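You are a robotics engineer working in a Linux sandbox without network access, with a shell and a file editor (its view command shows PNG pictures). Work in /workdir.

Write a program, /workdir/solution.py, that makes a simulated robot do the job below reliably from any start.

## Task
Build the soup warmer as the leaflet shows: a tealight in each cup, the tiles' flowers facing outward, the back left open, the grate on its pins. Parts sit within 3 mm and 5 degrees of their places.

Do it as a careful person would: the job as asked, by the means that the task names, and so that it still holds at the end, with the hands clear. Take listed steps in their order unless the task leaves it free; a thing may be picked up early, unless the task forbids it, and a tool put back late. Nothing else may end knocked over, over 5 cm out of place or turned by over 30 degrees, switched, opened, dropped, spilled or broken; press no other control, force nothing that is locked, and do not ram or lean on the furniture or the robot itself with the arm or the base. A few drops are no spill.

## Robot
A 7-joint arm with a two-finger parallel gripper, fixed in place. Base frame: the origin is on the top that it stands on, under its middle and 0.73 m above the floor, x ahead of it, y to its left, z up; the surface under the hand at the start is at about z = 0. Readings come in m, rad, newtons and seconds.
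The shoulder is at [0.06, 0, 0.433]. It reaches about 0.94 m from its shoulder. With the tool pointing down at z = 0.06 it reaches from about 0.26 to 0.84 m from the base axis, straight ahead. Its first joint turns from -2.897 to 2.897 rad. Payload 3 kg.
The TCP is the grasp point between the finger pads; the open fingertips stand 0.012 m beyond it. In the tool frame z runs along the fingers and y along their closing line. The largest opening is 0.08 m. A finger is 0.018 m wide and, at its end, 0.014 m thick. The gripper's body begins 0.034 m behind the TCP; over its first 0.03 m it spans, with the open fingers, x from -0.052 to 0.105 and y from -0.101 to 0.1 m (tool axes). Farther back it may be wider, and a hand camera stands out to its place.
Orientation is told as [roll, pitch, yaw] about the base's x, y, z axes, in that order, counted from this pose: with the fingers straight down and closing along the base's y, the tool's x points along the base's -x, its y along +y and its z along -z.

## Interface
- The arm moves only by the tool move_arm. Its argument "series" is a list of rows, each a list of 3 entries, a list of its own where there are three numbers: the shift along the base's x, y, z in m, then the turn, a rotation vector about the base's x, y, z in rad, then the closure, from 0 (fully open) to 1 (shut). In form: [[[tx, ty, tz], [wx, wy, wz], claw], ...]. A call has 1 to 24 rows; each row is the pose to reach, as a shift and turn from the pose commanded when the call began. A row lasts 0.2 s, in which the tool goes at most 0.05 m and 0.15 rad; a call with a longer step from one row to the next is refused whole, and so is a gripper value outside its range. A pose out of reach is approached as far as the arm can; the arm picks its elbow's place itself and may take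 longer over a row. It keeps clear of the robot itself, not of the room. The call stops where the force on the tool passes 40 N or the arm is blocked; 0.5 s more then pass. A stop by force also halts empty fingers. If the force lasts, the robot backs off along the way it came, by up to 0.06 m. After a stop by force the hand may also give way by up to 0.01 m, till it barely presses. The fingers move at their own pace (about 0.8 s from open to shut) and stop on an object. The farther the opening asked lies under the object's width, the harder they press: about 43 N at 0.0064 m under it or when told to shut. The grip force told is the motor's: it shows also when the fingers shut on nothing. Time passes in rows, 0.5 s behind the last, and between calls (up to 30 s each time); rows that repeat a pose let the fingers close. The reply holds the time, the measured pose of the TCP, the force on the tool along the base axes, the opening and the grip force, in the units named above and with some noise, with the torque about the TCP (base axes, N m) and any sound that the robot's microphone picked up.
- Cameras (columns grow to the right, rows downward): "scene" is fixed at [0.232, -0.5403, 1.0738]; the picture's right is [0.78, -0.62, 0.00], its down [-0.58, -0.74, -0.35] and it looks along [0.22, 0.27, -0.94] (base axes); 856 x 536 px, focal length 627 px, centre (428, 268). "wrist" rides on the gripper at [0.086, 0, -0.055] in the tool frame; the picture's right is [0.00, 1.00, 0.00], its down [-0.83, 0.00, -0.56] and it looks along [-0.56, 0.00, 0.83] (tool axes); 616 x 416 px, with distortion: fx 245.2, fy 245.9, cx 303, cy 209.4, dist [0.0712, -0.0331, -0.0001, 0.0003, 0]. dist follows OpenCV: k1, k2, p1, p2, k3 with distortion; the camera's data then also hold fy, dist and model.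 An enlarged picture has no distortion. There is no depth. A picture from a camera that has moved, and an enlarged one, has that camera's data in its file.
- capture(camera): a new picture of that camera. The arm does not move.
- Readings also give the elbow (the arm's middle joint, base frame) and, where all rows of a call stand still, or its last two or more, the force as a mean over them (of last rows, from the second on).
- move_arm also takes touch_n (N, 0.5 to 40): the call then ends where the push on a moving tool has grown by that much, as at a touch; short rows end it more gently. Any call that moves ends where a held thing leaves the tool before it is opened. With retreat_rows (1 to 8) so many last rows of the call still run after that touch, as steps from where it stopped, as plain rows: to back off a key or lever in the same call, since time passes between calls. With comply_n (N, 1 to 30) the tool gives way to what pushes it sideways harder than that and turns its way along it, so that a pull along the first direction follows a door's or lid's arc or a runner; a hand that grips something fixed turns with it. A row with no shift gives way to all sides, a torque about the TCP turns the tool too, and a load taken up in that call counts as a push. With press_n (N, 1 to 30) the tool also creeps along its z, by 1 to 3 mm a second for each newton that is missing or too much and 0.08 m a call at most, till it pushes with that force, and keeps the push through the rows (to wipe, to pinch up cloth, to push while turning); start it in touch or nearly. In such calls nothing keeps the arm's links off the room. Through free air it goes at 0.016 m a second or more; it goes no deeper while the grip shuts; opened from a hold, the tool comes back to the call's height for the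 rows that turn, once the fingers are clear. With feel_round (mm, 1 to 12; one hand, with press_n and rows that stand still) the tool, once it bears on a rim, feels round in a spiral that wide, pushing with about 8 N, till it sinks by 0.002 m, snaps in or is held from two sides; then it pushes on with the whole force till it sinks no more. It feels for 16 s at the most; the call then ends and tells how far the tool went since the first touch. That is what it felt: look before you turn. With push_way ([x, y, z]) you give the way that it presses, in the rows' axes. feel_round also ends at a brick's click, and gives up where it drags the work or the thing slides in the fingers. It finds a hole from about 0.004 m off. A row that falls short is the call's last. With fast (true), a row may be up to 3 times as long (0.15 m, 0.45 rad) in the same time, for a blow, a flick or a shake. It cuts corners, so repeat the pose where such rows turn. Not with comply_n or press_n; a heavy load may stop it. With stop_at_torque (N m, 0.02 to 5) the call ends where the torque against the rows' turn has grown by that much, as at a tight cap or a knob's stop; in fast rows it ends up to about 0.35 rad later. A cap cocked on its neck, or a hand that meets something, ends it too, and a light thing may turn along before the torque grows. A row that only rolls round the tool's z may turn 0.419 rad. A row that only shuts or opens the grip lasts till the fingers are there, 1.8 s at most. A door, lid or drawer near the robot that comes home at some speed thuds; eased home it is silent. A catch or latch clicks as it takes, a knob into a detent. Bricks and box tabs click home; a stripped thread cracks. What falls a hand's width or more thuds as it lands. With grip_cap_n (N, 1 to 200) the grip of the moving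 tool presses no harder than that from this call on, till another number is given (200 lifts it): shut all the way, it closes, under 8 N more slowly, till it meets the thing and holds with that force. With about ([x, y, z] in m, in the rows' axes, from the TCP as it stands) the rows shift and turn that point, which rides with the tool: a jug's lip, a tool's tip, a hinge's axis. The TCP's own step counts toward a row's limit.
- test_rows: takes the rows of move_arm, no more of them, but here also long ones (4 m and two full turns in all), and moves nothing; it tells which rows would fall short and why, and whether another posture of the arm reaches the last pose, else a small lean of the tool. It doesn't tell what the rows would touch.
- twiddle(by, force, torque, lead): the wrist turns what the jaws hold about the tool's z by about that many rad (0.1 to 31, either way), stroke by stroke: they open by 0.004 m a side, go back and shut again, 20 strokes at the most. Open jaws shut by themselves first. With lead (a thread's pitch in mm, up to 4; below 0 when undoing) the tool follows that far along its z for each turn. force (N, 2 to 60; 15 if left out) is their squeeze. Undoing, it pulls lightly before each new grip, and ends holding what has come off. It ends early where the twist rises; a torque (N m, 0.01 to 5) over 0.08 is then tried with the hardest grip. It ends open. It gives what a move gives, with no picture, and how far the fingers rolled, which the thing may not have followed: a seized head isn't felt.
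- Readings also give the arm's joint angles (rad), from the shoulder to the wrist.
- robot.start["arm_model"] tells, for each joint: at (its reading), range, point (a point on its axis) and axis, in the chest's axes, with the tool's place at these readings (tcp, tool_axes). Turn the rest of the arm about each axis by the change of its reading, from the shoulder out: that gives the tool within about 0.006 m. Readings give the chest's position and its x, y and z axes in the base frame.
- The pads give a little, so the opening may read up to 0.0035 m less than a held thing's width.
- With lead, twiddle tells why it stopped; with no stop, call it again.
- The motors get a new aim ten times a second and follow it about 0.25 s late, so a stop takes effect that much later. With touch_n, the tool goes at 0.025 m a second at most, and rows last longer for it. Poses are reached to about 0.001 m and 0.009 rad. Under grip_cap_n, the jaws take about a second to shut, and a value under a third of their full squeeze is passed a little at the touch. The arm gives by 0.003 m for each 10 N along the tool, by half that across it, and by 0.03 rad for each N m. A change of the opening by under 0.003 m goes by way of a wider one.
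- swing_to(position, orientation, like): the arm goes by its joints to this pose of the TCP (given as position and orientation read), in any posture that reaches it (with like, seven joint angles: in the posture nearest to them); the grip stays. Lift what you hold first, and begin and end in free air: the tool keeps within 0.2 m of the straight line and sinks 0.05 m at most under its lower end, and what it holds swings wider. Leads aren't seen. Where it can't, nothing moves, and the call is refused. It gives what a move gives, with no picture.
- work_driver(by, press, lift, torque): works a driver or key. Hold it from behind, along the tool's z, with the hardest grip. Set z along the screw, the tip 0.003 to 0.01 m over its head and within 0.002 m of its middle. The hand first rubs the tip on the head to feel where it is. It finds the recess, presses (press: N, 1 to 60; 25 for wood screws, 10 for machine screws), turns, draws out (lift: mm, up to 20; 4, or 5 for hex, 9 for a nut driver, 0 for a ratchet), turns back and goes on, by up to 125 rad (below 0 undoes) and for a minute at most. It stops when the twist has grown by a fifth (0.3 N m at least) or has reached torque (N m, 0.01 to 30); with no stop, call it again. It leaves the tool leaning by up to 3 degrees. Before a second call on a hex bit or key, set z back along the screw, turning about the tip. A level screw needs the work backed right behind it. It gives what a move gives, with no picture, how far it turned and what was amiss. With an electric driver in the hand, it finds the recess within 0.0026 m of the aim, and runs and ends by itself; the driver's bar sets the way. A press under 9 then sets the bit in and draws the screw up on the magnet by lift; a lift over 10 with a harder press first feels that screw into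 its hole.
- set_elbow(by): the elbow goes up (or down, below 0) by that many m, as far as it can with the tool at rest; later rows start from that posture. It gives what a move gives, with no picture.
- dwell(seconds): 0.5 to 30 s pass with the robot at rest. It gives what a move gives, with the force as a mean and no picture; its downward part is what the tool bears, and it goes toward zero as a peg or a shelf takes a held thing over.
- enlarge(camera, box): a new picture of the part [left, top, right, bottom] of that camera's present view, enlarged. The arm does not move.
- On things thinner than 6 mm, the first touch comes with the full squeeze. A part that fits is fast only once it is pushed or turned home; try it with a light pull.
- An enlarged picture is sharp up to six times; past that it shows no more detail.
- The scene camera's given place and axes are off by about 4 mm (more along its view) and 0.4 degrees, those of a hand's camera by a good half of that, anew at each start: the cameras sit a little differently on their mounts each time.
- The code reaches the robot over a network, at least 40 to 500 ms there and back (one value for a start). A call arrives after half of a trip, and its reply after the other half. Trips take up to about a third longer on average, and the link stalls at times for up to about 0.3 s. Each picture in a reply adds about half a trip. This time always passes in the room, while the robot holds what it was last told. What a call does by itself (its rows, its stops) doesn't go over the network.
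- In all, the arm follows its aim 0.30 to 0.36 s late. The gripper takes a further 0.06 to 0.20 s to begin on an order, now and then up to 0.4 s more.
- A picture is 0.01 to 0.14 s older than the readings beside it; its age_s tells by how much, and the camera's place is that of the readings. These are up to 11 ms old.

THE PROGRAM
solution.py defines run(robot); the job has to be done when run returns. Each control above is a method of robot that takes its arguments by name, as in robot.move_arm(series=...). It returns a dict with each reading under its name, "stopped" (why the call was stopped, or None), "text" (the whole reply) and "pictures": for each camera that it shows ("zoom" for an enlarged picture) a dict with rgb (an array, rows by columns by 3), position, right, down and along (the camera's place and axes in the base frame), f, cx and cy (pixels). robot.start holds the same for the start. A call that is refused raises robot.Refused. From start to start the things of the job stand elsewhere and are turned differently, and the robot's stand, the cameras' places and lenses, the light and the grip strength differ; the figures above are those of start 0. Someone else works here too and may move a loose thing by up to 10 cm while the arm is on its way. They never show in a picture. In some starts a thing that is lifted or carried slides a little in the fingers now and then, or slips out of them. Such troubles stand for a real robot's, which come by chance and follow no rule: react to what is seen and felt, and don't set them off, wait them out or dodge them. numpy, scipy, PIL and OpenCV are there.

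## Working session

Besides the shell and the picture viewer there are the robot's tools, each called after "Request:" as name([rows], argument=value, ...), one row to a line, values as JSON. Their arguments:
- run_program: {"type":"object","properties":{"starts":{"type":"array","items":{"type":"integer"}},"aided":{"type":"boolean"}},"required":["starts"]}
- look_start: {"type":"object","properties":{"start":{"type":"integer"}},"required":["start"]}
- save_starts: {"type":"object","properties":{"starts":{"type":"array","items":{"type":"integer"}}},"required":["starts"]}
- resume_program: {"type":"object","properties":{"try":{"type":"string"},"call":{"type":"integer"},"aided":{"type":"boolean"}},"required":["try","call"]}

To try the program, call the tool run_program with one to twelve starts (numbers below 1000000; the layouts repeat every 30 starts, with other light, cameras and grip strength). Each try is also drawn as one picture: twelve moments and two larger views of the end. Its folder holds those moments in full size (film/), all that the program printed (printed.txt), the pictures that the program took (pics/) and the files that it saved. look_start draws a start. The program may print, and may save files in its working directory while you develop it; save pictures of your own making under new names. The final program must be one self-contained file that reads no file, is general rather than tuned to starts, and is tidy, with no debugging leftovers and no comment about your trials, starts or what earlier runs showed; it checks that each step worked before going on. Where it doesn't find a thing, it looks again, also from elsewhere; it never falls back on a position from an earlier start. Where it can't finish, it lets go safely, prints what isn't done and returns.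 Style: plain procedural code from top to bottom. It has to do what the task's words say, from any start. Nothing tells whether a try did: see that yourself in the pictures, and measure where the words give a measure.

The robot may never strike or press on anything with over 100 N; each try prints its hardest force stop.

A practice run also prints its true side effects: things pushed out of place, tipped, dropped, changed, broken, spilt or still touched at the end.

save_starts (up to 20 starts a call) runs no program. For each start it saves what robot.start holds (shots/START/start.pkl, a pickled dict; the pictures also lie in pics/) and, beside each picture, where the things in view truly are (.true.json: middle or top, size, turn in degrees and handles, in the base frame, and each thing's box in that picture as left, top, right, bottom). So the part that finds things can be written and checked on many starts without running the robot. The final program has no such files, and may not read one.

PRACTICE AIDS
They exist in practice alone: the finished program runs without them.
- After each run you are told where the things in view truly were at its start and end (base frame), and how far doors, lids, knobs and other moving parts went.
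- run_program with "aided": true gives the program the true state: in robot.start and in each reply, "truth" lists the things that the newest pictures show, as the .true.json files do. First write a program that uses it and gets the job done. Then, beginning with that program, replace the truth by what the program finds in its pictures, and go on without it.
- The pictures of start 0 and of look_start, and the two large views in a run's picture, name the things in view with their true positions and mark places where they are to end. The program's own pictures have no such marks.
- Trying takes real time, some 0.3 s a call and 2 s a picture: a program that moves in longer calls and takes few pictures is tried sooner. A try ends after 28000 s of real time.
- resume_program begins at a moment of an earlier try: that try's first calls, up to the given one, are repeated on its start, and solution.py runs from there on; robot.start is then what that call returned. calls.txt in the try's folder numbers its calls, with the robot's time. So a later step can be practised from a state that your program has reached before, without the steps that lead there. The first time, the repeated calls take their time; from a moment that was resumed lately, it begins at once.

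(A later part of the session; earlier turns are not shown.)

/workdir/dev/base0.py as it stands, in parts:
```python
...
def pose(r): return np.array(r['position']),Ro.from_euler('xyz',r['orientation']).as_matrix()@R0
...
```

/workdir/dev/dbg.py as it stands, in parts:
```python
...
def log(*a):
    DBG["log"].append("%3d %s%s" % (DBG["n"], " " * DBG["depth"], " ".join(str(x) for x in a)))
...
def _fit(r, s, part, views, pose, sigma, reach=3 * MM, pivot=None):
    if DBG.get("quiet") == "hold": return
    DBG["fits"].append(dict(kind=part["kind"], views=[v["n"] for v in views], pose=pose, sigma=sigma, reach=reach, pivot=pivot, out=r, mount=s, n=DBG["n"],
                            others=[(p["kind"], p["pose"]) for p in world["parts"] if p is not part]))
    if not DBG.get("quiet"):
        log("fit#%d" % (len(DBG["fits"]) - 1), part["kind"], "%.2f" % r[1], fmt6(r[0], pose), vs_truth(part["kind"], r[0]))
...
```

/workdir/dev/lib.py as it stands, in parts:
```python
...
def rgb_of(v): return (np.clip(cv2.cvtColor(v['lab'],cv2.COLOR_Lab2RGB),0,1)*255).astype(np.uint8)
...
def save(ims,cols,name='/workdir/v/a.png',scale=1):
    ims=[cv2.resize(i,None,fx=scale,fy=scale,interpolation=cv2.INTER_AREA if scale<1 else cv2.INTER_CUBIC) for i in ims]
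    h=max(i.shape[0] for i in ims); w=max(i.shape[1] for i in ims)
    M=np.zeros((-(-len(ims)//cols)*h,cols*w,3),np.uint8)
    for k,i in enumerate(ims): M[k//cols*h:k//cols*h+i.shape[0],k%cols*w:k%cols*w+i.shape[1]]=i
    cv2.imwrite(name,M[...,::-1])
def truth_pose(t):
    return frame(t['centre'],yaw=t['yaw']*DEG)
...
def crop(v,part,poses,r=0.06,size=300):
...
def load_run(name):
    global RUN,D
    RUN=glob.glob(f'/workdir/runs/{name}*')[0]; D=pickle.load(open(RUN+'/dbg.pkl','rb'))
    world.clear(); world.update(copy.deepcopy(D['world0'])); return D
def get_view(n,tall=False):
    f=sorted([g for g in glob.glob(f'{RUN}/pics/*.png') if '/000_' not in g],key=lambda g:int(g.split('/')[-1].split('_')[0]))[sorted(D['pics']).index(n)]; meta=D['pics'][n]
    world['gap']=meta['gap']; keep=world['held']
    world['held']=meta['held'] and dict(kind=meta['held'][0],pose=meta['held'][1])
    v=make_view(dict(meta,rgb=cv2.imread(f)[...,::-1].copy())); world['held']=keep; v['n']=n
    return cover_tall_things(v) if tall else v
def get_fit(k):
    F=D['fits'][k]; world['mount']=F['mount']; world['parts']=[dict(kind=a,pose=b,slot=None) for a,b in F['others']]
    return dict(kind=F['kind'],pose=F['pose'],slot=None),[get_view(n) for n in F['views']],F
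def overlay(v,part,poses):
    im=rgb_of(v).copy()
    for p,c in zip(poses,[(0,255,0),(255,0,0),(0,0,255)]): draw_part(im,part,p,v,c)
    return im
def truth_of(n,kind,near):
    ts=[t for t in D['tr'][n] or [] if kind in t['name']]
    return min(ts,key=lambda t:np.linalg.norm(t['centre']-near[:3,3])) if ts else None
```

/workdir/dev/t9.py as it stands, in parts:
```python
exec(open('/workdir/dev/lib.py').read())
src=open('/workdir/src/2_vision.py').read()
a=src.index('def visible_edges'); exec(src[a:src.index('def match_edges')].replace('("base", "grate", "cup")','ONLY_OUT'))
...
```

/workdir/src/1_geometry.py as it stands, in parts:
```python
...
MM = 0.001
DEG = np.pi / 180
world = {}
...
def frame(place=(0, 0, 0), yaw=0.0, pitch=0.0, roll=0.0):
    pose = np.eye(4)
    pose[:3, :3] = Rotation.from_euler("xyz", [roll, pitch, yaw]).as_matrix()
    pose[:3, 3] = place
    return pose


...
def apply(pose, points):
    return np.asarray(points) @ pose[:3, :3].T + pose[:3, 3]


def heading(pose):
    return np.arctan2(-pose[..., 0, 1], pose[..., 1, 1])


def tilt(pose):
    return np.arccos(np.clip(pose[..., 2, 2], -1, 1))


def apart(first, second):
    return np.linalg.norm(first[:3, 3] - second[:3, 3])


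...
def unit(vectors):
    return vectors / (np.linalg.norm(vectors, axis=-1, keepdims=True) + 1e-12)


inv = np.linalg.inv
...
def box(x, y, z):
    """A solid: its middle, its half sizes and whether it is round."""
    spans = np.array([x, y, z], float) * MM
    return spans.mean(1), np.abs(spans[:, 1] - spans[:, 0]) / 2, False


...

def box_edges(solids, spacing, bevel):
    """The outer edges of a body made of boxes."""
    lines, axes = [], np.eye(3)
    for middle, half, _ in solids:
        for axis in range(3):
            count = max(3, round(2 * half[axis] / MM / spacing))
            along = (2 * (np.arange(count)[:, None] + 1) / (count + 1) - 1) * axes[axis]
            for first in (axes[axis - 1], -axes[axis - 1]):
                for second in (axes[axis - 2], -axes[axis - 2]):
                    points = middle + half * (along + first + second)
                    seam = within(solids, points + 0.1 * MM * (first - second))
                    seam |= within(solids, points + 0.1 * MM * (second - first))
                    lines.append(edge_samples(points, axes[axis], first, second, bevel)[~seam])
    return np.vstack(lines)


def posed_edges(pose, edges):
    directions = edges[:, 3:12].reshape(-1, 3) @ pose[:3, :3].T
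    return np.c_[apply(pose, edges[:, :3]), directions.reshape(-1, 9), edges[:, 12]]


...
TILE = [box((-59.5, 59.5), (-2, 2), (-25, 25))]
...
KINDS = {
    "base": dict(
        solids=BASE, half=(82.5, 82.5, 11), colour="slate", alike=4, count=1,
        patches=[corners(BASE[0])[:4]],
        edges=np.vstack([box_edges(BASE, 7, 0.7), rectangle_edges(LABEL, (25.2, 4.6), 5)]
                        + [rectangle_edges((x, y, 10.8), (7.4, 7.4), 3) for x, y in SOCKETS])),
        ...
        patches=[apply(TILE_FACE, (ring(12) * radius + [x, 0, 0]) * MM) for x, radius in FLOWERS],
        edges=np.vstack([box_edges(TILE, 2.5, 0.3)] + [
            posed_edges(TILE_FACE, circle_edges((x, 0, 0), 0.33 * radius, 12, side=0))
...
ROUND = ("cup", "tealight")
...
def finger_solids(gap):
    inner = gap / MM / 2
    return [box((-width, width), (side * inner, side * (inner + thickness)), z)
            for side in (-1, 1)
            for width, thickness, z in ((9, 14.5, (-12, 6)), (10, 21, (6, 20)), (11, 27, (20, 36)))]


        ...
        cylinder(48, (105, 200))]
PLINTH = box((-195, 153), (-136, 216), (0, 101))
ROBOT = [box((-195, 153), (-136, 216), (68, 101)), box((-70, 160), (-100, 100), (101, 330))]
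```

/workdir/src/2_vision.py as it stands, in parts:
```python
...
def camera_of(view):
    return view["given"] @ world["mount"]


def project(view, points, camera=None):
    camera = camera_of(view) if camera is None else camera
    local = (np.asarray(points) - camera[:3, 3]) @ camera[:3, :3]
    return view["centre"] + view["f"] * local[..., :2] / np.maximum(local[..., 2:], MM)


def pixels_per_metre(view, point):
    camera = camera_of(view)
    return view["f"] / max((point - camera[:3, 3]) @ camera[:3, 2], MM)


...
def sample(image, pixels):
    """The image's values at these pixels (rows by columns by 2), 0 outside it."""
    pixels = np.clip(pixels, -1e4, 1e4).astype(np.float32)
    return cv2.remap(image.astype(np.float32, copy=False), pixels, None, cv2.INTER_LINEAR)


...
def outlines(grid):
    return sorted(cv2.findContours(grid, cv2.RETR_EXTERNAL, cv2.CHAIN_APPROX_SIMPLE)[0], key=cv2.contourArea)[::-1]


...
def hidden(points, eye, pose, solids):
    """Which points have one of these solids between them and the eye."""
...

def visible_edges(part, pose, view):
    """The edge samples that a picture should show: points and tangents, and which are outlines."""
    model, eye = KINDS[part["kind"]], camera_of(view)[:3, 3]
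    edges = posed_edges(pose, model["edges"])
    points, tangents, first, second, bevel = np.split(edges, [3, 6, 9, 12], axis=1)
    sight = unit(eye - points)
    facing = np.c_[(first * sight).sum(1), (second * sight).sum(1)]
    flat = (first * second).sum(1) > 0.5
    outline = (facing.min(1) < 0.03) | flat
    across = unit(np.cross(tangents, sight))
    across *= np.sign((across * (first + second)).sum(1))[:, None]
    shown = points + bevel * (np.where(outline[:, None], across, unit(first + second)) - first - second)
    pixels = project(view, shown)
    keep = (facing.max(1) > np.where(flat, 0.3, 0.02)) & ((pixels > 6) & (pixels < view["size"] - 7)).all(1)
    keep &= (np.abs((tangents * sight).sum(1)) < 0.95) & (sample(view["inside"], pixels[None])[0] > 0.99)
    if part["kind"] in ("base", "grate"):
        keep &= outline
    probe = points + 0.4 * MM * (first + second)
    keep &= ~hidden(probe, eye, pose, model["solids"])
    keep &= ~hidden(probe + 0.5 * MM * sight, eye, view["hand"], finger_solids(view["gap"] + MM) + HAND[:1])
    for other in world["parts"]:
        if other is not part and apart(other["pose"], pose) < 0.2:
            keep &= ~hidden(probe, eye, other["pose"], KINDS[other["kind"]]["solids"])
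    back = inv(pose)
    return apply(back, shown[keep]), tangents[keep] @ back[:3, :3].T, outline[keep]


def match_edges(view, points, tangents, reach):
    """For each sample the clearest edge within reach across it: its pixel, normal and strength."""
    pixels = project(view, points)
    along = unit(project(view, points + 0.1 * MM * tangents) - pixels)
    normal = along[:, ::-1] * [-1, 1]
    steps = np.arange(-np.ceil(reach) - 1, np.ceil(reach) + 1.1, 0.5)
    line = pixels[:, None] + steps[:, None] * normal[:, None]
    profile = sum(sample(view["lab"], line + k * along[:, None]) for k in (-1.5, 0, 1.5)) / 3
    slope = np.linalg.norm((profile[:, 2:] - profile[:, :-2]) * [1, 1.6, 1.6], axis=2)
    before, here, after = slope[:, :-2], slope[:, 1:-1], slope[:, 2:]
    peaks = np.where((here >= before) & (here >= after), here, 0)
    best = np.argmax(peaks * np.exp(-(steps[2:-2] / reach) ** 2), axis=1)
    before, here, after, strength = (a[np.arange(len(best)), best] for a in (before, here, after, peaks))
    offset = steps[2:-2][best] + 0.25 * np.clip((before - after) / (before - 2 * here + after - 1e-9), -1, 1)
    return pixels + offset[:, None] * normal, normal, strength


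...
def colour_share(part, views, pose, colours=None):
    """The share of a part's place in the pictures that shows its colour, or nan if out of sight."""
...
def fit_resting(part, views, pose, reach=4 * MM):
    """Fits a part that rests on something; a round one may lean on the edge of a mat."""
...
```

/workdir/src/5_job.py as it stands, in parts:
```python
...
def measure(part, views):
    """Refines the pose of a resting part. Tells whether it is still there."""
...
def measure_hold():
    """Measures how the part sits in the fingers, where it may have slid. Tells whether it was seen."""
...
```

```bash
cd /workdir && cat > /tmp/a.py <<'E'
exec(open('/workdir/dev/lib.py').read())
ims=[]
for run,k in (('012_start40',98),('012_start31',77),('012_start43',71),('012_start49',129)):
    load_run(run); part,views,F=get_fit(k); t=truth_of(views[-1]['n'],'tile',F['pose']); T=truth_pose(t)
    if abs((t['yaw']*DEG-heading(F['pose'])+np.pi)%(2*np.pi)-np.pi)>2: T=T@frame(yaw=np.pi)
    print(run,len(views),F['out'][1])
    ims+= [crop(views[-1],part,[],0.08,420) if 0 else crop(views[-1],part,[F['out'][0],T],0.075,420)]
load_run('012_start31')
H=[k for k,F in enumerate(D['fits']) if F['kind']=='tile' and 'sigma' not in F]
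print(H)
for k in H[:2]:
    part,views,F=get_fit(k); t=truth_of(views[-1]['n'],'tile',F['pose']); print((F['out'][0][:3,3]-t['centre'])*1000,F['out'][1])
    ims.append(cv2.resize(overlay(views[-1],part,[F['out'][0],F['pose']]),(420,284)))
save(ims,3)
E
python3 /tmp/a.py; grep -h 'HOLD.* tile' runs/012_start{31,49,43,38}/log.txt | cut -c1-130 | head -30
```

```text
012_start40 1 0.37254901960784315
012_start31 1 0.4019607843137255
012_start43 1 0.22764227642276422
012_start49 1 0.4803921568627451
[85, 86, 88, 89, 91, 92, 94, 95, 97, 98, 100, 101, 102, 103, 107, 108, 122, 123, 125, 126, 128, 130, 131, 136, 137]
[-1.3  1.6  7.9] 0.8202247191011236
[-1.4  1.2  7.7] 0.8045977011494253
176 HOLD#85 tile True 0.82 [-2.32  0.23  7.52] [-0.52  0.27  0.44] E(-1.3 1.6 7.9 y1 t0)
178  HOLD#86 tile True 0.80 [-0.07  0.01  0.28] [-0.19 -0.39  0.06] E(-1.4 1.2 7.7 y0 t1)
185 HOLD#88 tile True 0.86 [ 0.05 -0.04  0.68] [-0.14 -0.6  -0.02] E(-0.9 1.2 7.9 y0 t1)
187  HOLD#89 tile True 0.85 [0.02 0.04 0.5 ] [-0.04 -0.11  0.04] E(-1.0 1.4 8.7 y0 t1)
194 HOLD#91 tile True 0.81 [0.03 0.   0.47] [-0.04 -0.21  0.01] E(-1.0 1.5 9.3 y1 t1)
196  HOLD#92 tile True 0.81 [0.05 0.02 0.01] [ 0.03 -0.17  0.02] E(-1.6 1.1 8.8 y1 t1)
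203 HOLD#94 tile True 0.85 [-0.23 -0.05  0.25] [-0.11 -0.47  0.01] E(-1.0 1.0 9.2 y1 t1)
205  HOLD#95 tile True 0.86 [0.07 0.02 0.03] [ 0.01  0.31 -0.  ] E(-1.0 1.4 9.2 y1 t1)
212 HOLD#97 tile True 0.83 [-0.06  0.02  0.42] [ 0.02 -0.46 -0.  ] E(-1.5 1.4 9.2 y0 t1)
214  HOLD#98 tile True 0.85 [0.   0.06 0.15] [ 0.08 -0.19  0.03] E(-1.0 1.9 9.3 y1 t1)
221 HOLD#100 tile True 0.83 [ 0.09 -0.02  0.49] [ 0.01 -0.43 -0.01] E(-1.1 2.0 8.7 y1 t1)
223  HOLD#101 tile True 0.80 [ 0.07  0.02 -0.01] [ 0.07 -0.28  0.01] E(-1.1 1.2 9.4 y1 t1)
230  HOLD#102 tile True 0.85 [ 0.78 -0.74 -7.02] [ 0.19 -6.78  0.61] E(-1.5 1.3 1.8 y1 t1)
234  HOLD#103 tile True 0.87 [-0.05 -0.07 -0.37] [ 0.03 -0.16  0.  ] E(-1.9 1.2 2.0 y1 t7)
246 HOLD#107 tile True 0.85 [-1.03 -0.14  1.04] [0.15 0.68 0.38] E(-0.6 0.9 0.3 y1 t1)
248  HOLD#108 tile True 0.82 [ 0.41  0.02 -0.04] [0.01 0.11 0.03] E(-0.5 0.2 0.9 y1 t0)
281 HOLD#122 tile True 0.85 [-0.82 -0.11  1.56] [ 0.13 -2.04  0.47] E(-0.4 -0.9 1.6 y1 t0)
283  HOLD#123 tile True 0.83 [-0.11  0.05  0.08] [-0.08  0.81  0.01] E(-0.5 -0.5 2.3 y1 t2)
289 HOLD#125 tile True 0.85 [ 0.76 -0.1  -1.89] [0.11 0.15 0.  ] E(-0.4 -0.1 0.1 y0 t0)
291  HOLD#126 tile True 0.82 [-0.18  0.04  0.34] [ 0.    0.21 -0.02] E(-0.5 0.1 0.7 y1 t0)
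298 HOLD#128 tile True 0.91 [ 5.03 -0.11  3.33] [ -0.01 -19.23  -0.9 ] E(-1.4 -1.0 1.2 y-0 t28)
301 HOLD#130 tile True 0.96 [-0.45 -0.01 -0.51] [ 0.01  0.11 -0.03] E(-1.6 -1.4 0.4 y-1 t9)
303  HOLD#131 tile True 0.95 [ 1.3  -0.03  0.41] [ 0.01 -0.34 -0.  ] E(-0.2 -0.3 0.6 y-0 t10)
318 HOLD#136 tile True 0.80 [-0.81 -0.28  1.86] [ 0.07 -0.34  0.34] E(0.0 -0.9 0.8 y0 t0)
320  HOLD#137 tile True 0.82 [ 0.02  0.12 -0.28] [0.08 0.42 0.12] E(-0.5 -0.2 0.6 y0 t1)
216 HOLD#108 tile True 0.97 [-1.32 -0.03  1.36] [0.03 0.12 0.55] E(-0.0 0.1 1.6 y0 t0)
218  HOLD#109 tile True 0.98 [-0.17  0.01  0.59] [-0.02 -0.21  0.03] E(0.2 0.2 1.6 y1 t0)
232 HOLD#114 tile True 0.95 [-0.3  -0.12  1.41] [ 0.02 -0.79  0.51] E(0.3 -0.9 1.3 y1 t0)
234  HOLD#115 tile True 0.98 [-0.14  0.05  0.49] [0.   0.05 0.05] E(0.2 -0.2 2.2 y1 t1)
241 HOLD#117 tile True 1.00 [-0.01  0.06  0.52] [ 0.02 -0.46  0.06] E(0.0 -0.9 2.8 y1 t0)
```

View /workdir/v/a.png

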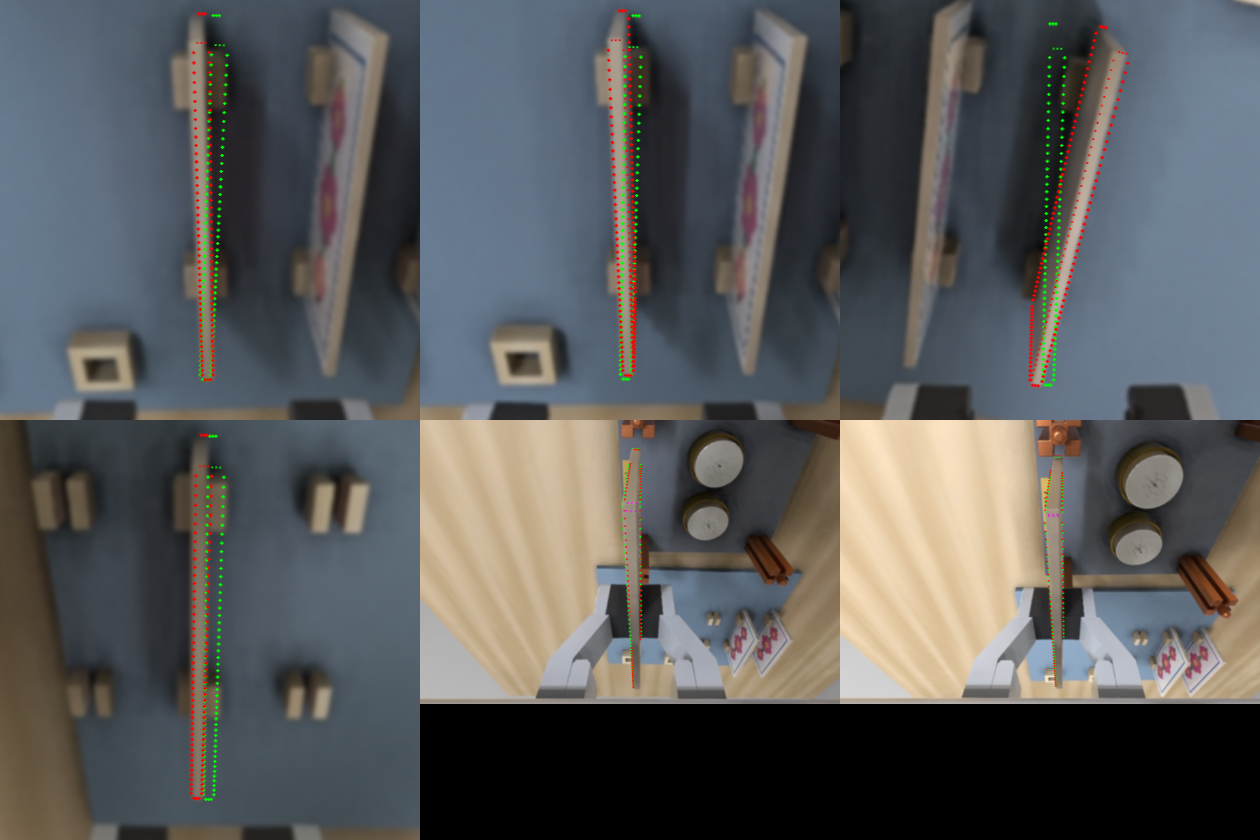

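```bash
cd /workdir && cat > /tmp/a.py <<'E'
exec(open('/workdir/dev/lib.py').read())
ims=[]
load_run('012_start47'); part,views,F=get_fit(89); print(F['out'][1],len(views))
for v in views: ims.append(overlay(v,part,[F['out'][0]]))
load_run('012_start49'); part,views,F=get_fit(140); print(F['out'][1]); ims.append(overlay(views[0],part,[F['out'][0]]))
load_run('012_start46')
ns=sorted(D['pics']); 
import re
L=open(RUN+'/log.txt').read().split('\n'); n0=[int(l.split()[0]) for l in L if 'left the tool' in l][0]; print(n0,[n for n in ns if n>n0][:12])
for n in [n for n in ns if n>n0][:3]: ims.append(rgb_of(get_view(n)))
save(ims,3,scale=0.8)
E
python3 /tmp/a.py
```

```text
0.5130434782608696 1
0.6363636363636364
219 [222, 224, 226, 228, 232, 234, 236, 238, 240, 242, 244, 249]
```

View /workdir/v/a.png

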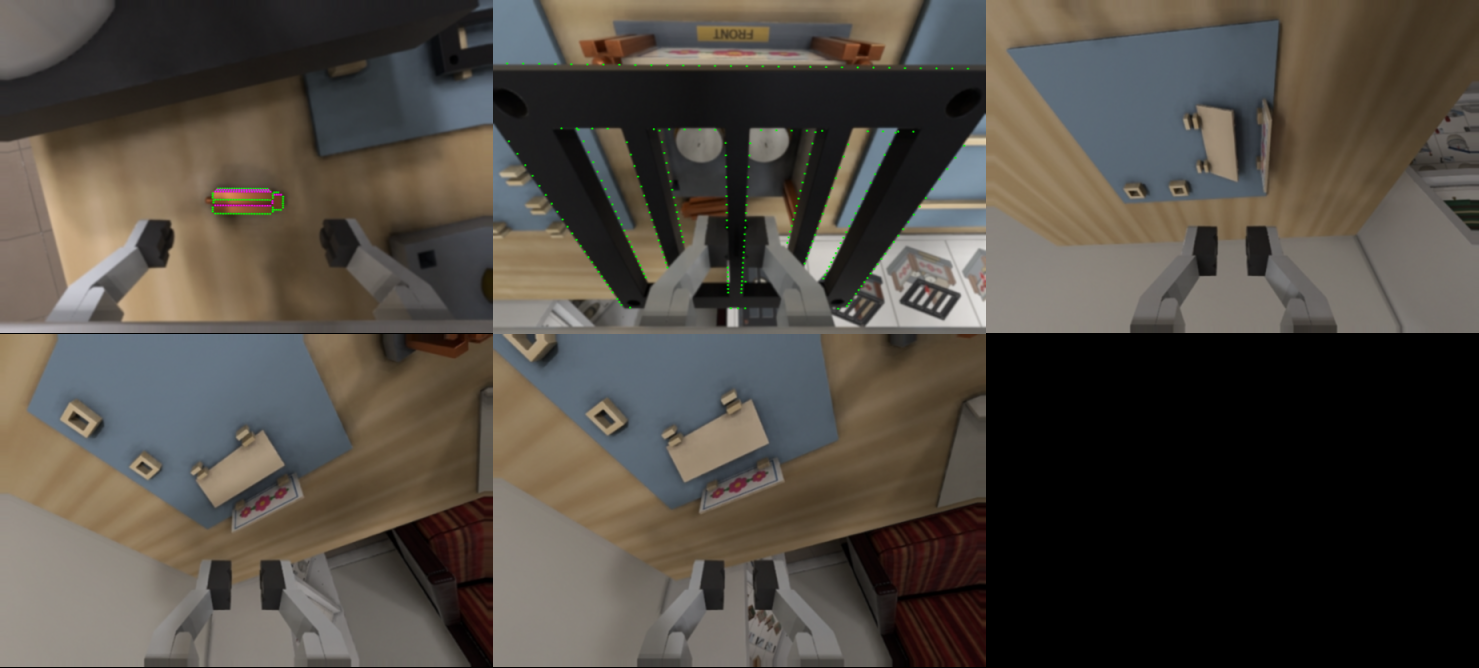

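```bash
cd /workdir && cp -r src /tmp/src_v3 && cat dev/holds.py && cat > dev/refit.py <<'E'
# re-run recorded holds / resting fits with the current source; prints error statistics by kind
exec(open('/workdir/dev/lib.py').read())
import collections
mode=sys.argv[1]; kinds=sys.argv[2].split(','); runs=sys.argv[3:] or ['012_start%d'%n for n in (31,38,40,43,46,47,49,54)]+['011_start0','010_start13']
R=collections.defaultdict(list)
for run in runs:
    load_run(run); cnt=collections.Counter(); prev=None
    for k,F in enumerate(D['fits']):
        kind=F['kind']
        if kind not in kinds: continue
        hold='sigma' not in F
        if (mode=='hold')!=hold or len(F['views'])>2: continue
        if cnt[kind]>=10: continue
        t=truth_of(F['views'][-1],kind,F['pose'])
        if t is None: continue
        e0=np.linalg.norm(F['pose'][:3,3]-t['centre'])
        if not hold and (e0>9*MM or F['pivot'] is not None or abs(F['sigma'][0]-4*MM)>1e-6): continue
        if hold and e0>25*MM: continue
        key=(F['views'][-1],)
        if key==prev: continue
        prev=key; cnt[kind]+=1
        part,views,F=get_fit(k); world['parts'].append(part)
        if hold:
            world['held']=part; world['hand']=views[0]['hand']; world['hold']=inv(world['hand'])@F['pose']; world['gap']=views[0]['gap']
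            look_closely=lambda pts:views[0]
            best=[0]; _fit=fit
            def fit(*a,**kw):
                r=_fit(*a,**kw); best[0]=max(best[0],r[1]); return r
            ok=measure_hold(); fit=_fit; world['held']=None; share=best[0]
        else:
            best=[0]; _fit=fit
            def fit(*a,**kw):
                r=_fit(*a,**kw); best[0]=max(best[0],r[1]); return r
            ok=measure(part,views); fit=_fit; share=best[0]
        e=(part['pose'][:3,3]-t['centre'])*1000; tl=tilt(part['pose'])/DEG-t['tilt']
        per=360/KINDS[kind]['alike'] if kind!='tile' else 180
        ey=0 if kind in ROUND or t['tilt']>20 else (heading(part['pose'])/DEG-t['yaw']+per/2)%per-per/2
        R[kind].append((np.hypot(*e[:2]),e[2],tl,ey,share,ok))
        if not ok or np.linalg.norm(e)>2.6 or abs(tl)>3 and kind!='tile' or abs(ey)>2.5: print(run,k,kind,ok,'%.2f'%share,e,'tilt %.1f yaw %.1f e0 %.1f'%(tl,ey,e0*1000))
for kind,r in R.items():
    r=np.array(r,float); print(kind,len(r),'xy rms %.2f z mean %.2f sd %.2f tilt %.2f yaw %.2f share p5 %.2f med %.2f ok %.2f'%(np.sqrt((r[:,0]**2).mean()),r[:,1].mean(),r[:,1].std(),np.abs(r[:,2]).mean(),np.abs(r[:,3]).mean(),np.percentile(r[:,4],5),np.median(r[:,4]),r[:,5].mean()))
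E
(python3 dev/refit.py hold cup,tealight,post,tile,grate > /tmp/h0.txt &  python3 dev/refit.py rest cup,tealight,post,tile,grate > /tmp/r0.txt; wait); tail -22 /tmp/h0.txt; echo; tail -22 /tmp/r0.txt
```

```text
exec(open('/workdir/dev/lib.py').read())
# errors of in-hand fits in the hand's level frame
import collections
R=collections.defaultdict(list)
for run in sorted(sum([glob.glob('/workdir/runs/%s*'%a) for a in sys.argv[1:]],[])):
    load_run(run.split('/')[-1]); print(run.split('/')[-1], world['mount'][:3,3]*1000, end=': ')
    M=collections.defaultdict(list)
    for k,F in enumerate(D['fits']):
        if 'sigma' in F: continue
        t=truth_of(F['views'][0],F['kind'],F['out'][0])
        if t is None: continue
        H=F['pivot']; e=frame(yaw=heading(H))[:3,:3].T@(F['out'][0][:3,3]-t['centre'])*1000
        lean=np.arctan2(-H[2,0],H[2,2])/DEG
        M[F['kind']].append('%.1f,%.1f,%.1f@%.0f'%(*e,lean)); R[F['kind']].append(e)
    print(); [print('  ',k,' '.join(v)) for k,v in M.items()]
for k,v in R.items(): print(k,len(v),np.median(v,0),np.std(v,0))
012_start31 85 tile True 0.84 [-0.8  0.7  3.9] tilt 0.7 yaw 0.8 e0 0.6
012_start31 86 tile True 0.81 [-1.5  1.2  7.7] tilt -0.4 yaw 0.4 e0 7.7
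012_start31 88 tile True 0.87 [-0.9  1.3  8.2] tilt 0.1 yaw 0.2 e0 8.0
012_start31 89 tile True 0.83 [-1.   1.3  8.6] tilt -0.7 yaw 0.3 e0 8.6
012_start31 91 tile True 0.81 [-1.1  1.5  9.3] tilt -0.6 yaw 0.8 e0 9.2
012_start31 92 tile True 0.81 [-1.6  1.2  9. ] tilt -0.5 yaw 0.8 e0 8.9
012_start31 94 tile True 0.84 [-1.   1.1  9.6] tilt -0.2 yaw 0.9 e0 9.1
012_start31 95 tile True 0.86 [-1.   1.5  9.4] tilt -0.8 yaw 0.8 e0 9.7
012_start31 97 tile True 0.82 [-1.6  1.5  9.5] tilt -0.4 yaw 0.1 e0 9.3
012_start31 98 tile True 0.83 [-1.   1.8  9.1] tilt -0.9 yaw 0.5 e0 9.4
012_start40 132 tile True 0.95 [-1.1 -0.3  2.5] tilt -0.1 yaw -0.1 e0 4.1
012_start40 133 tile True 0.97 [-1.5 -1.   2.4] tilt 0.1 yaw -0.1 e0 3.6
012_start49 117 tile True 1.00 [ 0.  -0.9  2.8] tilt 0.4 yaw 0.7 e0 2.5
012_start49 118 tile True 0.99 [-0.2 -0.2  2.8] tilt -0.7 yaw 0.1 e0 2.7
012_start49 120 tile True 1.00 [-0.7 -0.2  3.1] tilt 0.1 yaw 1.0 e0 2.9
012_start49 140 grate False 0.63 [-0.3  0.  -0.6] tilt 0.2 yaw -0.4 e0 0.7

012_start38 30 cup True 0.92 [ 2.1 -1.  -1.5] tilt 0.1 yaw 0.0 e0 4.4
012_start38 70 post True 0.98 [ 1.7 -0.3 -3.4] tilt 0.6 yaw 0.2 e0 3.5
012_start40 80 post True 0.98 [-1.4 -1.6 -2.2] tilt 0.1 yaw 0.0 e0 2.5
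012_start40 98 tile False 0.37 [ 1.3  0.8 -0.5] tilt 0.2 yaw -1.6 e0 1.6
012_start43 33 tealight True 0.94 [ 0.   2.  -2.6] tilt 0.2 yaw 0.0 e0 5.8
012_start43 71 tile False 0.23 [-1.1  7.1 -1.8] tilt 0.2 yaw 10.8 e0 7.4
012_start43 72 tile True 0.78 [-0.4  1.4 -2.6] tilt 0.4 yaw 0.5 e0 6.7
012_start46 23 tile True 0.58 [ 0.5  0.5 -3.1] tilt 0.3 yaw -3.1 e0 2.4
012_start46 29 tile True 0.79 [-0.1 -0.2 -5.2] tilt 0.2 yaw 0.2 e0 3.2
012_start46 97 tile False 0.44 [ 2.4  0.3 -0.8] tilt 0.1 yaw -2.1 e0 2.6
012_start46 102 tile False 0.37 [ 2.4 -0.3 -1.6] tilt 0.3 yaw -1.9 e0 2.9
012_start47 29 cup True 0.73 [ 2.   1.6 -2. ] tilt -7.1 yaw 0.0 e0 7.1
012_start47 43 cup True 0.73 [-2.2  1.2 -5.6] tilt -8.4 yaw 0.0 e0 3.2
012_start47 45 cup True 0.60 [-1.2  0.4 -2.6] tilt -0.9 yaw 0.0 e0 6.1
012_start47 47 cup True 0.78 [-0.3  1.  -2.4] tilt 2.0 yaw 0.0 e0 2.9
012_start47 80 post True 1.00 [-0.1  0.8 -2.7] tilt 0.4 yaw 0.5 e0 4.4
012_start49 27 tile False 0.50 [-3.6  4.7 -0.6] tilt 0.7 yaw 2.0 e0 6.0
012_start49 33 tile True 0.79 [-0.9 -0.  -2.9] tilt 0.7 yaw 0.6 e0 6.0
012_start49 42 cup True 0.82 [ 0.2 -1.5 -2.8] tilt 0.0 yaw 0.0 e0 3.4
012_start49 105 tile True 0.96 [-1.   1.  -2.7] tilt 0.7 yaw 0.5 e0 3.0
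012_start49 129 tile False 0.48 [-0.4 -2.   0.2] tilt 0.2 yaw 0.6 e0 2.1
012_start54 27 tile True 0.58 [-1.2  0.5 -3.5] tilt 0.1 yaw 0.4 e0 1.2Traceback (most recent call last):
  File "/workdir/dev/refit.py", line 7, in <module>
    load_run(run); cnt=collections.Counter(); prev=None
    ~~~~~~~~^^^^^
  File "<string>", line 44, in load_run
FileNotFoundError: [Errno 2] No such file or directory: '/workdir/runs/011_start0/dbg.pkl'
Traceback (most recent call last):
  File "/workdir/dev/refit.py", line 7, in <module>
    load_run(run); cnt=collections.Counter(); prev=None
    ~~~~~~~~^^^^^
  File "<string>", line 44, in load_run
FileNotFoundError: [Errno 2] No such file or directory: '/workdir/runs/011_start0/dbg.pkl'
```

```bash
cd /workdir && sed -i "s/+\['011_start0','010_start13'\]//" dev/refit.py && cat > /tmp/a.py <<'E'
exec(open('/workdir/dev/lib.py').read())
ims=[]
for run in ('012_start31','012_start49','012_start43','012_start38'):
    load_run(run); k=[k for k,F in enumerate(D['fits']) if F['kind']=='tile' and 'sigma' not in F][0]
    part,views,F=get_fit(k); v=views[0]; P=F['pose']; print(v['f'],v['size'])
    for x,z in ((1,-1),(1,1),(-1,1)):
        s=np.sign((inv(P)@camera_of(v))[0,3])
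        c=project(v,apply(P,[[s*x*.0595,0,z*.025]]))[0]; sc=4; size=200
        M=np.array([[sc,0,size/2-sc*c[0]],[0,sc,size/2-sc*c[1]]]); im=cv2.warpAffine(rgb_of(v),M,(size,size),flags=cv2.INTER_CUBIC)
        pts,tan,o=visible_edges(part,P,v)
        for u,oo in zip(project(v,apply(P,pts)),o): cv2.circle(im,tuple(np.round(((u-c)*sc+size/2)*16).astype(int)),20,(0,255,0) if oo else (255,0,255),-1,cv2.LINE_AA,4)
        ims.append(im)
save(ims,6)
E
python3 /tmp/a.py
```

```text
316.1 [616 417]
319.9 [616 417]
330.5 [616 417]
322.0 [616 417]
```

View /workdir/v/a.png

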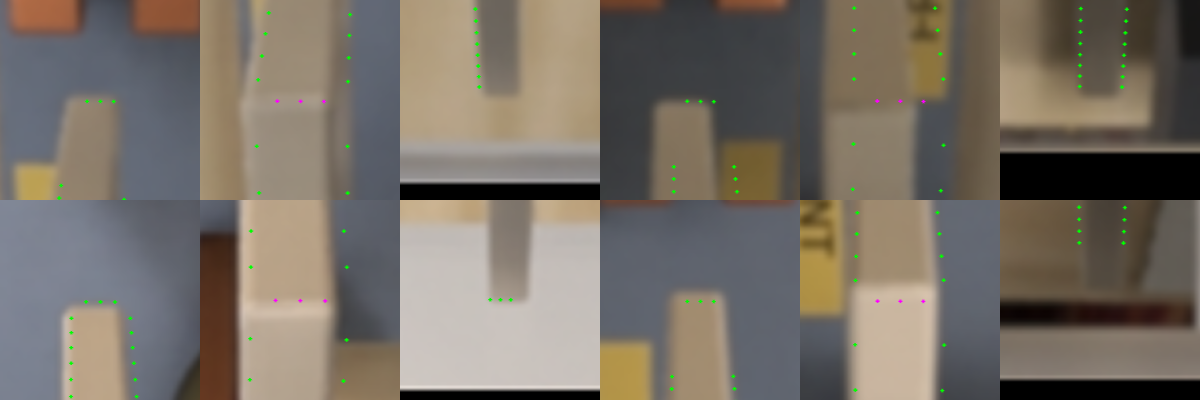

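```bash
cd /workdir && python3 - <<'E'
import re
p='src/2_vision.py'; s=open(p).read()
old=s[s.index("def visible_edges"):s.index("def match_edges")]
new='''def visible_edges(part, pose, view):
    """The edge samples that a picture should show: points and tangents, and which are outlines."""
    model, eye = KINDS[part["kind"]], camera_of(view)[:3, 3]
    edges = posed_edges(pose, model["edges"])
    points, tangents, first, second, bevel = np.split(edges, [3, 6, 9, 12], axis=1)
    sight = unit(eye - points)
    facing = np.c_[(first * sight).sum(1), (second * sight).sum(1)]
    flat = (first * second).sum(1) > 0.5
    sheer = (facing.min(1) < 0.03) | flat
    across = unit(np.cross(tangents, sight))
    across *= np.sign((across * (first + second)).sum(1))[:, None]
    shown = points + bevel * (np.where(sheer[:, None], across, unit(first + second)) - first - second)
    behind = points + across * 2 / pixels_per_metre(view, pose[:3, 3]) - 0.2 * sight
    outline = flat | sheer & ~hidden(behind, eye, pose, model["solids"])
    pixels = project(view, shown)
    keep = (facing.max(1) > np.where(flat, 0.3, 0.02)) & (np.abs((tangents * sight).sum(1)) < 0.95)
    keep &= ((pixels > 6) & (pixels < view["size"] - 7)).all(1)
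    keep &= sample(view["inside"], pixels[None])[0] > 0.99
    if part["kind"] in ("base", "grate"):
        keep &= outline
    probe = points + 0.4 * MM * (first + second)
    keep &= ~hidden(probe, eye, pose, model["solids"])
    keep &= ~hidden(probe + 0.5 * MM * sight, eye, view["hand"], finger_solids(view["gap"] + MM) + [PALM])
    for other in world["parts"]:
        if other is not part and apart(other["pose"], pose) < 0.2:
            keep &= ~hidden(probe, eye, other["pose"], KINDS[other["kind"]]["solids"])
    back = inv(pose)
    return apply(back, shown[keep]), tangents[keep] @ back[:3, :3].T, outline[keep]


'''
s=s.replace(old,new); open(p,'w').write(s)
p='src/1_geometry.py'; s=open(p).read()
s=s.replace('''def box_edges(solids, spacing, bevel):''','''def box_edges(solids, spacing, bevel, least=3):''').replace("count = max(3, round(2 * half[axis] / MM / spacing))","count = max(least, round(2 * half[axis] / MM / spacing))")
s=s.replace("box_edges(TILE, 2.5, 0.3)","box_edges(TILE, 6, 0.4, least=9)")
s=s.replace("PLINTH = box(","PALM = box((-17, 17), (-100, 100), (35.5, 100))\nPLINTH = box(")
open(p,'w').write(s)
E
(python3 dev/refit.py hold cup,tealight,post,tile,grate > /tmp/h0.txt &  python3 dev/refit.py rest cup,tealight,post,tile,grate > /tmp/r0.txt; wait); tail -22 /tmp/h0.txt; echo; tail -25 /tmp/r0.txt
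```

```text
012_start31 86 tile True 0.94 [-1.5  1.2  7.1] tilt 1.1 yaw 0.5 e0 7.7
012_start31 88 tile True 0.87 [-0.9  1.2  8.2] tilt -0.0 yaw 0.3 e0 8.0
012_start31 89 tile True 0.84 [-1.1  1.4  8.3] tilt 0.8 yaw 0.3 e0 8.6
012_start31 91 tile True 0.85 [-1.2  1.7  8.9] tilt 1.1 yaw 0.8 e0 9.2
012_start31 92 tile True 0.88 [-1.8  1.4  8.9] tilt 0.7 yaw 0.8 e0 8.9
012_start31 94 tile True 0.88 [-1.1  1.3  9.4] tilt 1.0 yaw 0.9 e0 9.1
012_start31 95 tile True 0.80 [-1.2  1.7  9.5] tilt 0.6 yaw 0.9 e0 9.7
012_start31 97 tile True 0.88 [-1.7  1.6  9.4] tilt 0.8 yaw 0.1 e0 9.3
012_start31 98 tile True 0.90 [-1.1  2.   9. ] tilt 0.2 yaw 0.5 e0 9.4
012_start40 129 tile True 0.75 [-1.5 -0.8  3.5] tilt 0.3 yaw 0.6 e0 1.0
012_start40 132 tile True 0.75 [-1.2 -0.3  2.9] tilt -0.1 yaw -0.1 e0 4.1
012_start40 133 tile True 0.94 [-1.4 -1.1  2.7] tilt 0.4 yaw -0.1 e0 3.6
012_start49 117 tile True 1.00 [ 0.1 -0.9  2.8] tilt 0.4 yaw 0.7 e0 2.5
012_start49 118 tile True 0.98 [-0.1 -0.3  2.9] tilt -0.7 yaw 0.1 e0 2.7
012_start49 120 tile True 1.00 [-0.8 -0.2  3.1] tilt 0.2 yaw 1.0 e0 2.9
012_start49 140 grate False 0.65 [-0.3  0.  -0.6] tilt 0.2 yaw -0.4 e0 0.7
cup 32 xy rms 0.83 z mean -0.22 sd 0.31 tilt 0.33 yaw 0.00 share p5 0.92 med 1.00 ok 1.00
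tealight 32 xy rms 0.88 z mean 0.04 sd 0.42 tilt 0.39 yaw 0.00 share p5 0.86 med 0.95 ok 1.00
post 59 xy rms 0.92 z mean -0.44 sd 0.55 tilt 0.45 yaw 0.27 share p5 0.84 med 0.97 ok 1.00
tile 46 xy rms 1.14 z mean 2.36 sd 3.37 tilt 0.38 yaw 0.49 share p5 0.81 med 0.98 ok 1.00
grate 8 xy rms 0.57 z mean -0.18 sd 0.38 tilt 0.30 yaw 0.50 share p5 0.66 med 0.74 ok 0.88

012_start40 80 post True 0.99 [-1.4 -1.6 -2.2] tilt 0.1 yaw 0.6 e0 2.5
012_start40 98 tile False 0.44 [ 1.3  0.8 -0.5] tilt 0.2 yaw -1.6 e0 1.6
012_start43 33 tealight True 0.94 [ 0.   2.  -2.6] tilt 0.2 yaw 0.0 e0 5.8
012_start43 71 tile False 0.37 [-1.1  7.1 -1.8] tilt 0.2 yaw 10.8 e0 7.4
012_start43 88 tile True 0.95 [-6.  -0.  -2.9] tilt 0.4 yaw 0.7 e0 2.9
012_start46 23 tile True 0.57 [-1.1 -1.3 -0.7] tilt 0.2 yaw -3.8 e0 2.4
012_start46 29 tile True 0.71 [-0.4 -0.6 -4.8] tilt 0.2 yaw 0.2 e0 3.2
012_start46 97 tile False 0.43 [ 2.4  0.3 -0.8] tilt 0.1 yaw -2.1 e0 2.6
012_start46 102 tile False 0.47 [ 2.4 -0.3 -1.6] tilt 0.3 yaw -1.9 e0 2.9
012_start47 29 cup True 0.73 [ 2.   1.6 -2. ] tilt -7.1 yaw 0.0 e0 7.1
012_start47 43 cup True 0.69 [-2.2  1.2 -5.6] tilt -8.3 yaw 0.0 e0 3.2
012_start47 45 cup True 0.58 [-2.8  1.1 -3.5] tilt -0.0 yaw 0.0 e0 6.1
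012_start47 47 cup True 0.78 [-0.3  1.  -2.4] tilt 2.0 yaw 0.0 e0 2.9
012_start47 80 post True 1.00 [-0.1  0.8 -2.7] tilt 0.4 yaw 0.3 e0 4.4
012_start47 86 post False 0.72 [-0.6  0.5  1. ] tilt 0.0 yaw 0.0 e0 1.2
012_start49 42 cup True 0.82 [ 0.2 -1.5 -2.8] tilt 0.0 yaw 0.0 e0 3.4
012_start49 105 tile True 0.84 [-0.9  1.  -2.3] tilt 0.7 yaw 0.5 e0 3.0
012_start49 129 tile False 0.41 [-0.4 -2.   0.2] tilt 0.2 yaw 0.6 e0 2.1
012_start54 56 post True 0.99 [ 0.  -0.  -2.6] tilt 0.1 yaw 0.0 e0 0.7
012_start54 61 post False 0.52 [-0.8  0.8 -0.6] tilt 0.2 yaw 0.0 e0 1.3
cup 37 xy rms 1.26 z mean -1.07 sd 1.11 tilt 0.68 yaw 0.00 share p5 0.72 med 0.95 ok 1.00
tealight 37 xy rms 0.79 z mean -0.13 sd 0.68 tilt 0.34 yaw 0.00 share p5 0.73 med 0.89 ok 1.00
post 70 xy rms 1.01 z mean -0.92 sd 0.92 tilt 0.18 yaw 0.31 share p5 0.77 med 0.99 ok 0.97
tile 60 xy rms 1.68 z mean -0.65 sd 0.89 tilt 0.32 yaw 0.88 share p5 0.43 med 0.82 ok 0.87
grate 16 xy rms 0.59 z mean -0.73 sd 0.11 tilt 0.15 yaw 0.55 share p5 0.78 med 0.84 ok 1.00
```

```bash
cd /workdir && cat > /tmp/a.py <<'E'
exec(open('/workdir/dev/lib.py').read())
ims=[]
for run,k in (('012_start47',86),('012_start54',61),('012_start47',43),('012_start47',45),('012_start47',47),('012_start46',97),('012_start46',29),('012_start43',88)):
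    load_run(run); part,views,F=get_fit(k); pose,share=fit_resting(part,views,F['pose'])
    print(run,k,len(views),'%.2f'%share,'col %.2f'%colour_share(part,views,pose), truth_of(views[-1]['n'],part['kind'],pose)['tilt'])
    ims.append(crop(views[-1],part,[pose],0.075 if part['kind']=='tile' else 0.05,320))
save(ims,4)
E
python3 /tmp/a.py
```

```text
012_start47 86 1 0.60 col nan 90
012_start54 61 1 0.51 col 0.97 90
012_start47 43 1 0.59 col 0.89 14
012_start47 45 2 0.52 col 0.80 14
012_start47 47 1 0.78 col 0.91 14
012_start46 97 1 0.43 col nan 0
012_start46 29 2 0.71 col 0.61 0
012_start43 88 1 0.95 col nan 0
```

View /workdir/v/a.png

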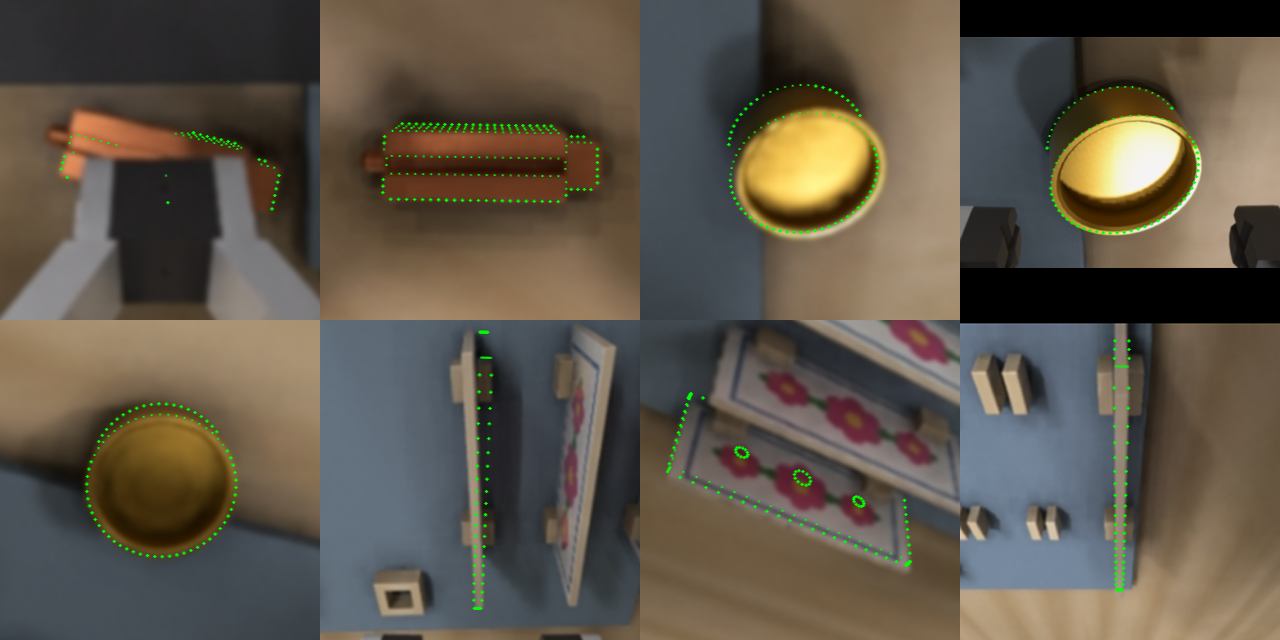

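```bash
cd /workdir && cat > /tmp/a.py <<'E'
exec(open('/workdir/dev/lib.py').read())
ims=[]
def tm(v):
    t=v['tones']-world['wood']
    return np.clip(np.dstack([128+t[...,0]*900,128+t[...,1]*500,128+t[...,2]*100]),0,255).astype(np.uint8)
for run,n in (('012_start46',222),('012_start40',260),('012_start31',236),('012_start40',295)):
    load_run(run); n=min(m for m in D['pics'] if m>=n); v=get_view(n); print(run,n,world['wood'])
    t=v['tones']-world['wood']
    ims+=[rgb_of(v),np.repeat(np.clip(128+t[...,0:1]*900,0,255),3,2).astype(np.uint8),np.repeat(np.clip(128+t[...,1:2]*500,0,255),3,2).astype(np.uint8)]
save(ims,3,scale=0.62)
E
python3 /tmp/a.py
```

```text
012_start46 222 [0.2 0.3 4.8]
012_start40 262 [0.1 0.2 4.8]
012_start31 238 [0.1 0.2 4.9]
012_start40 296 [0.1 0.2 4.8]
```

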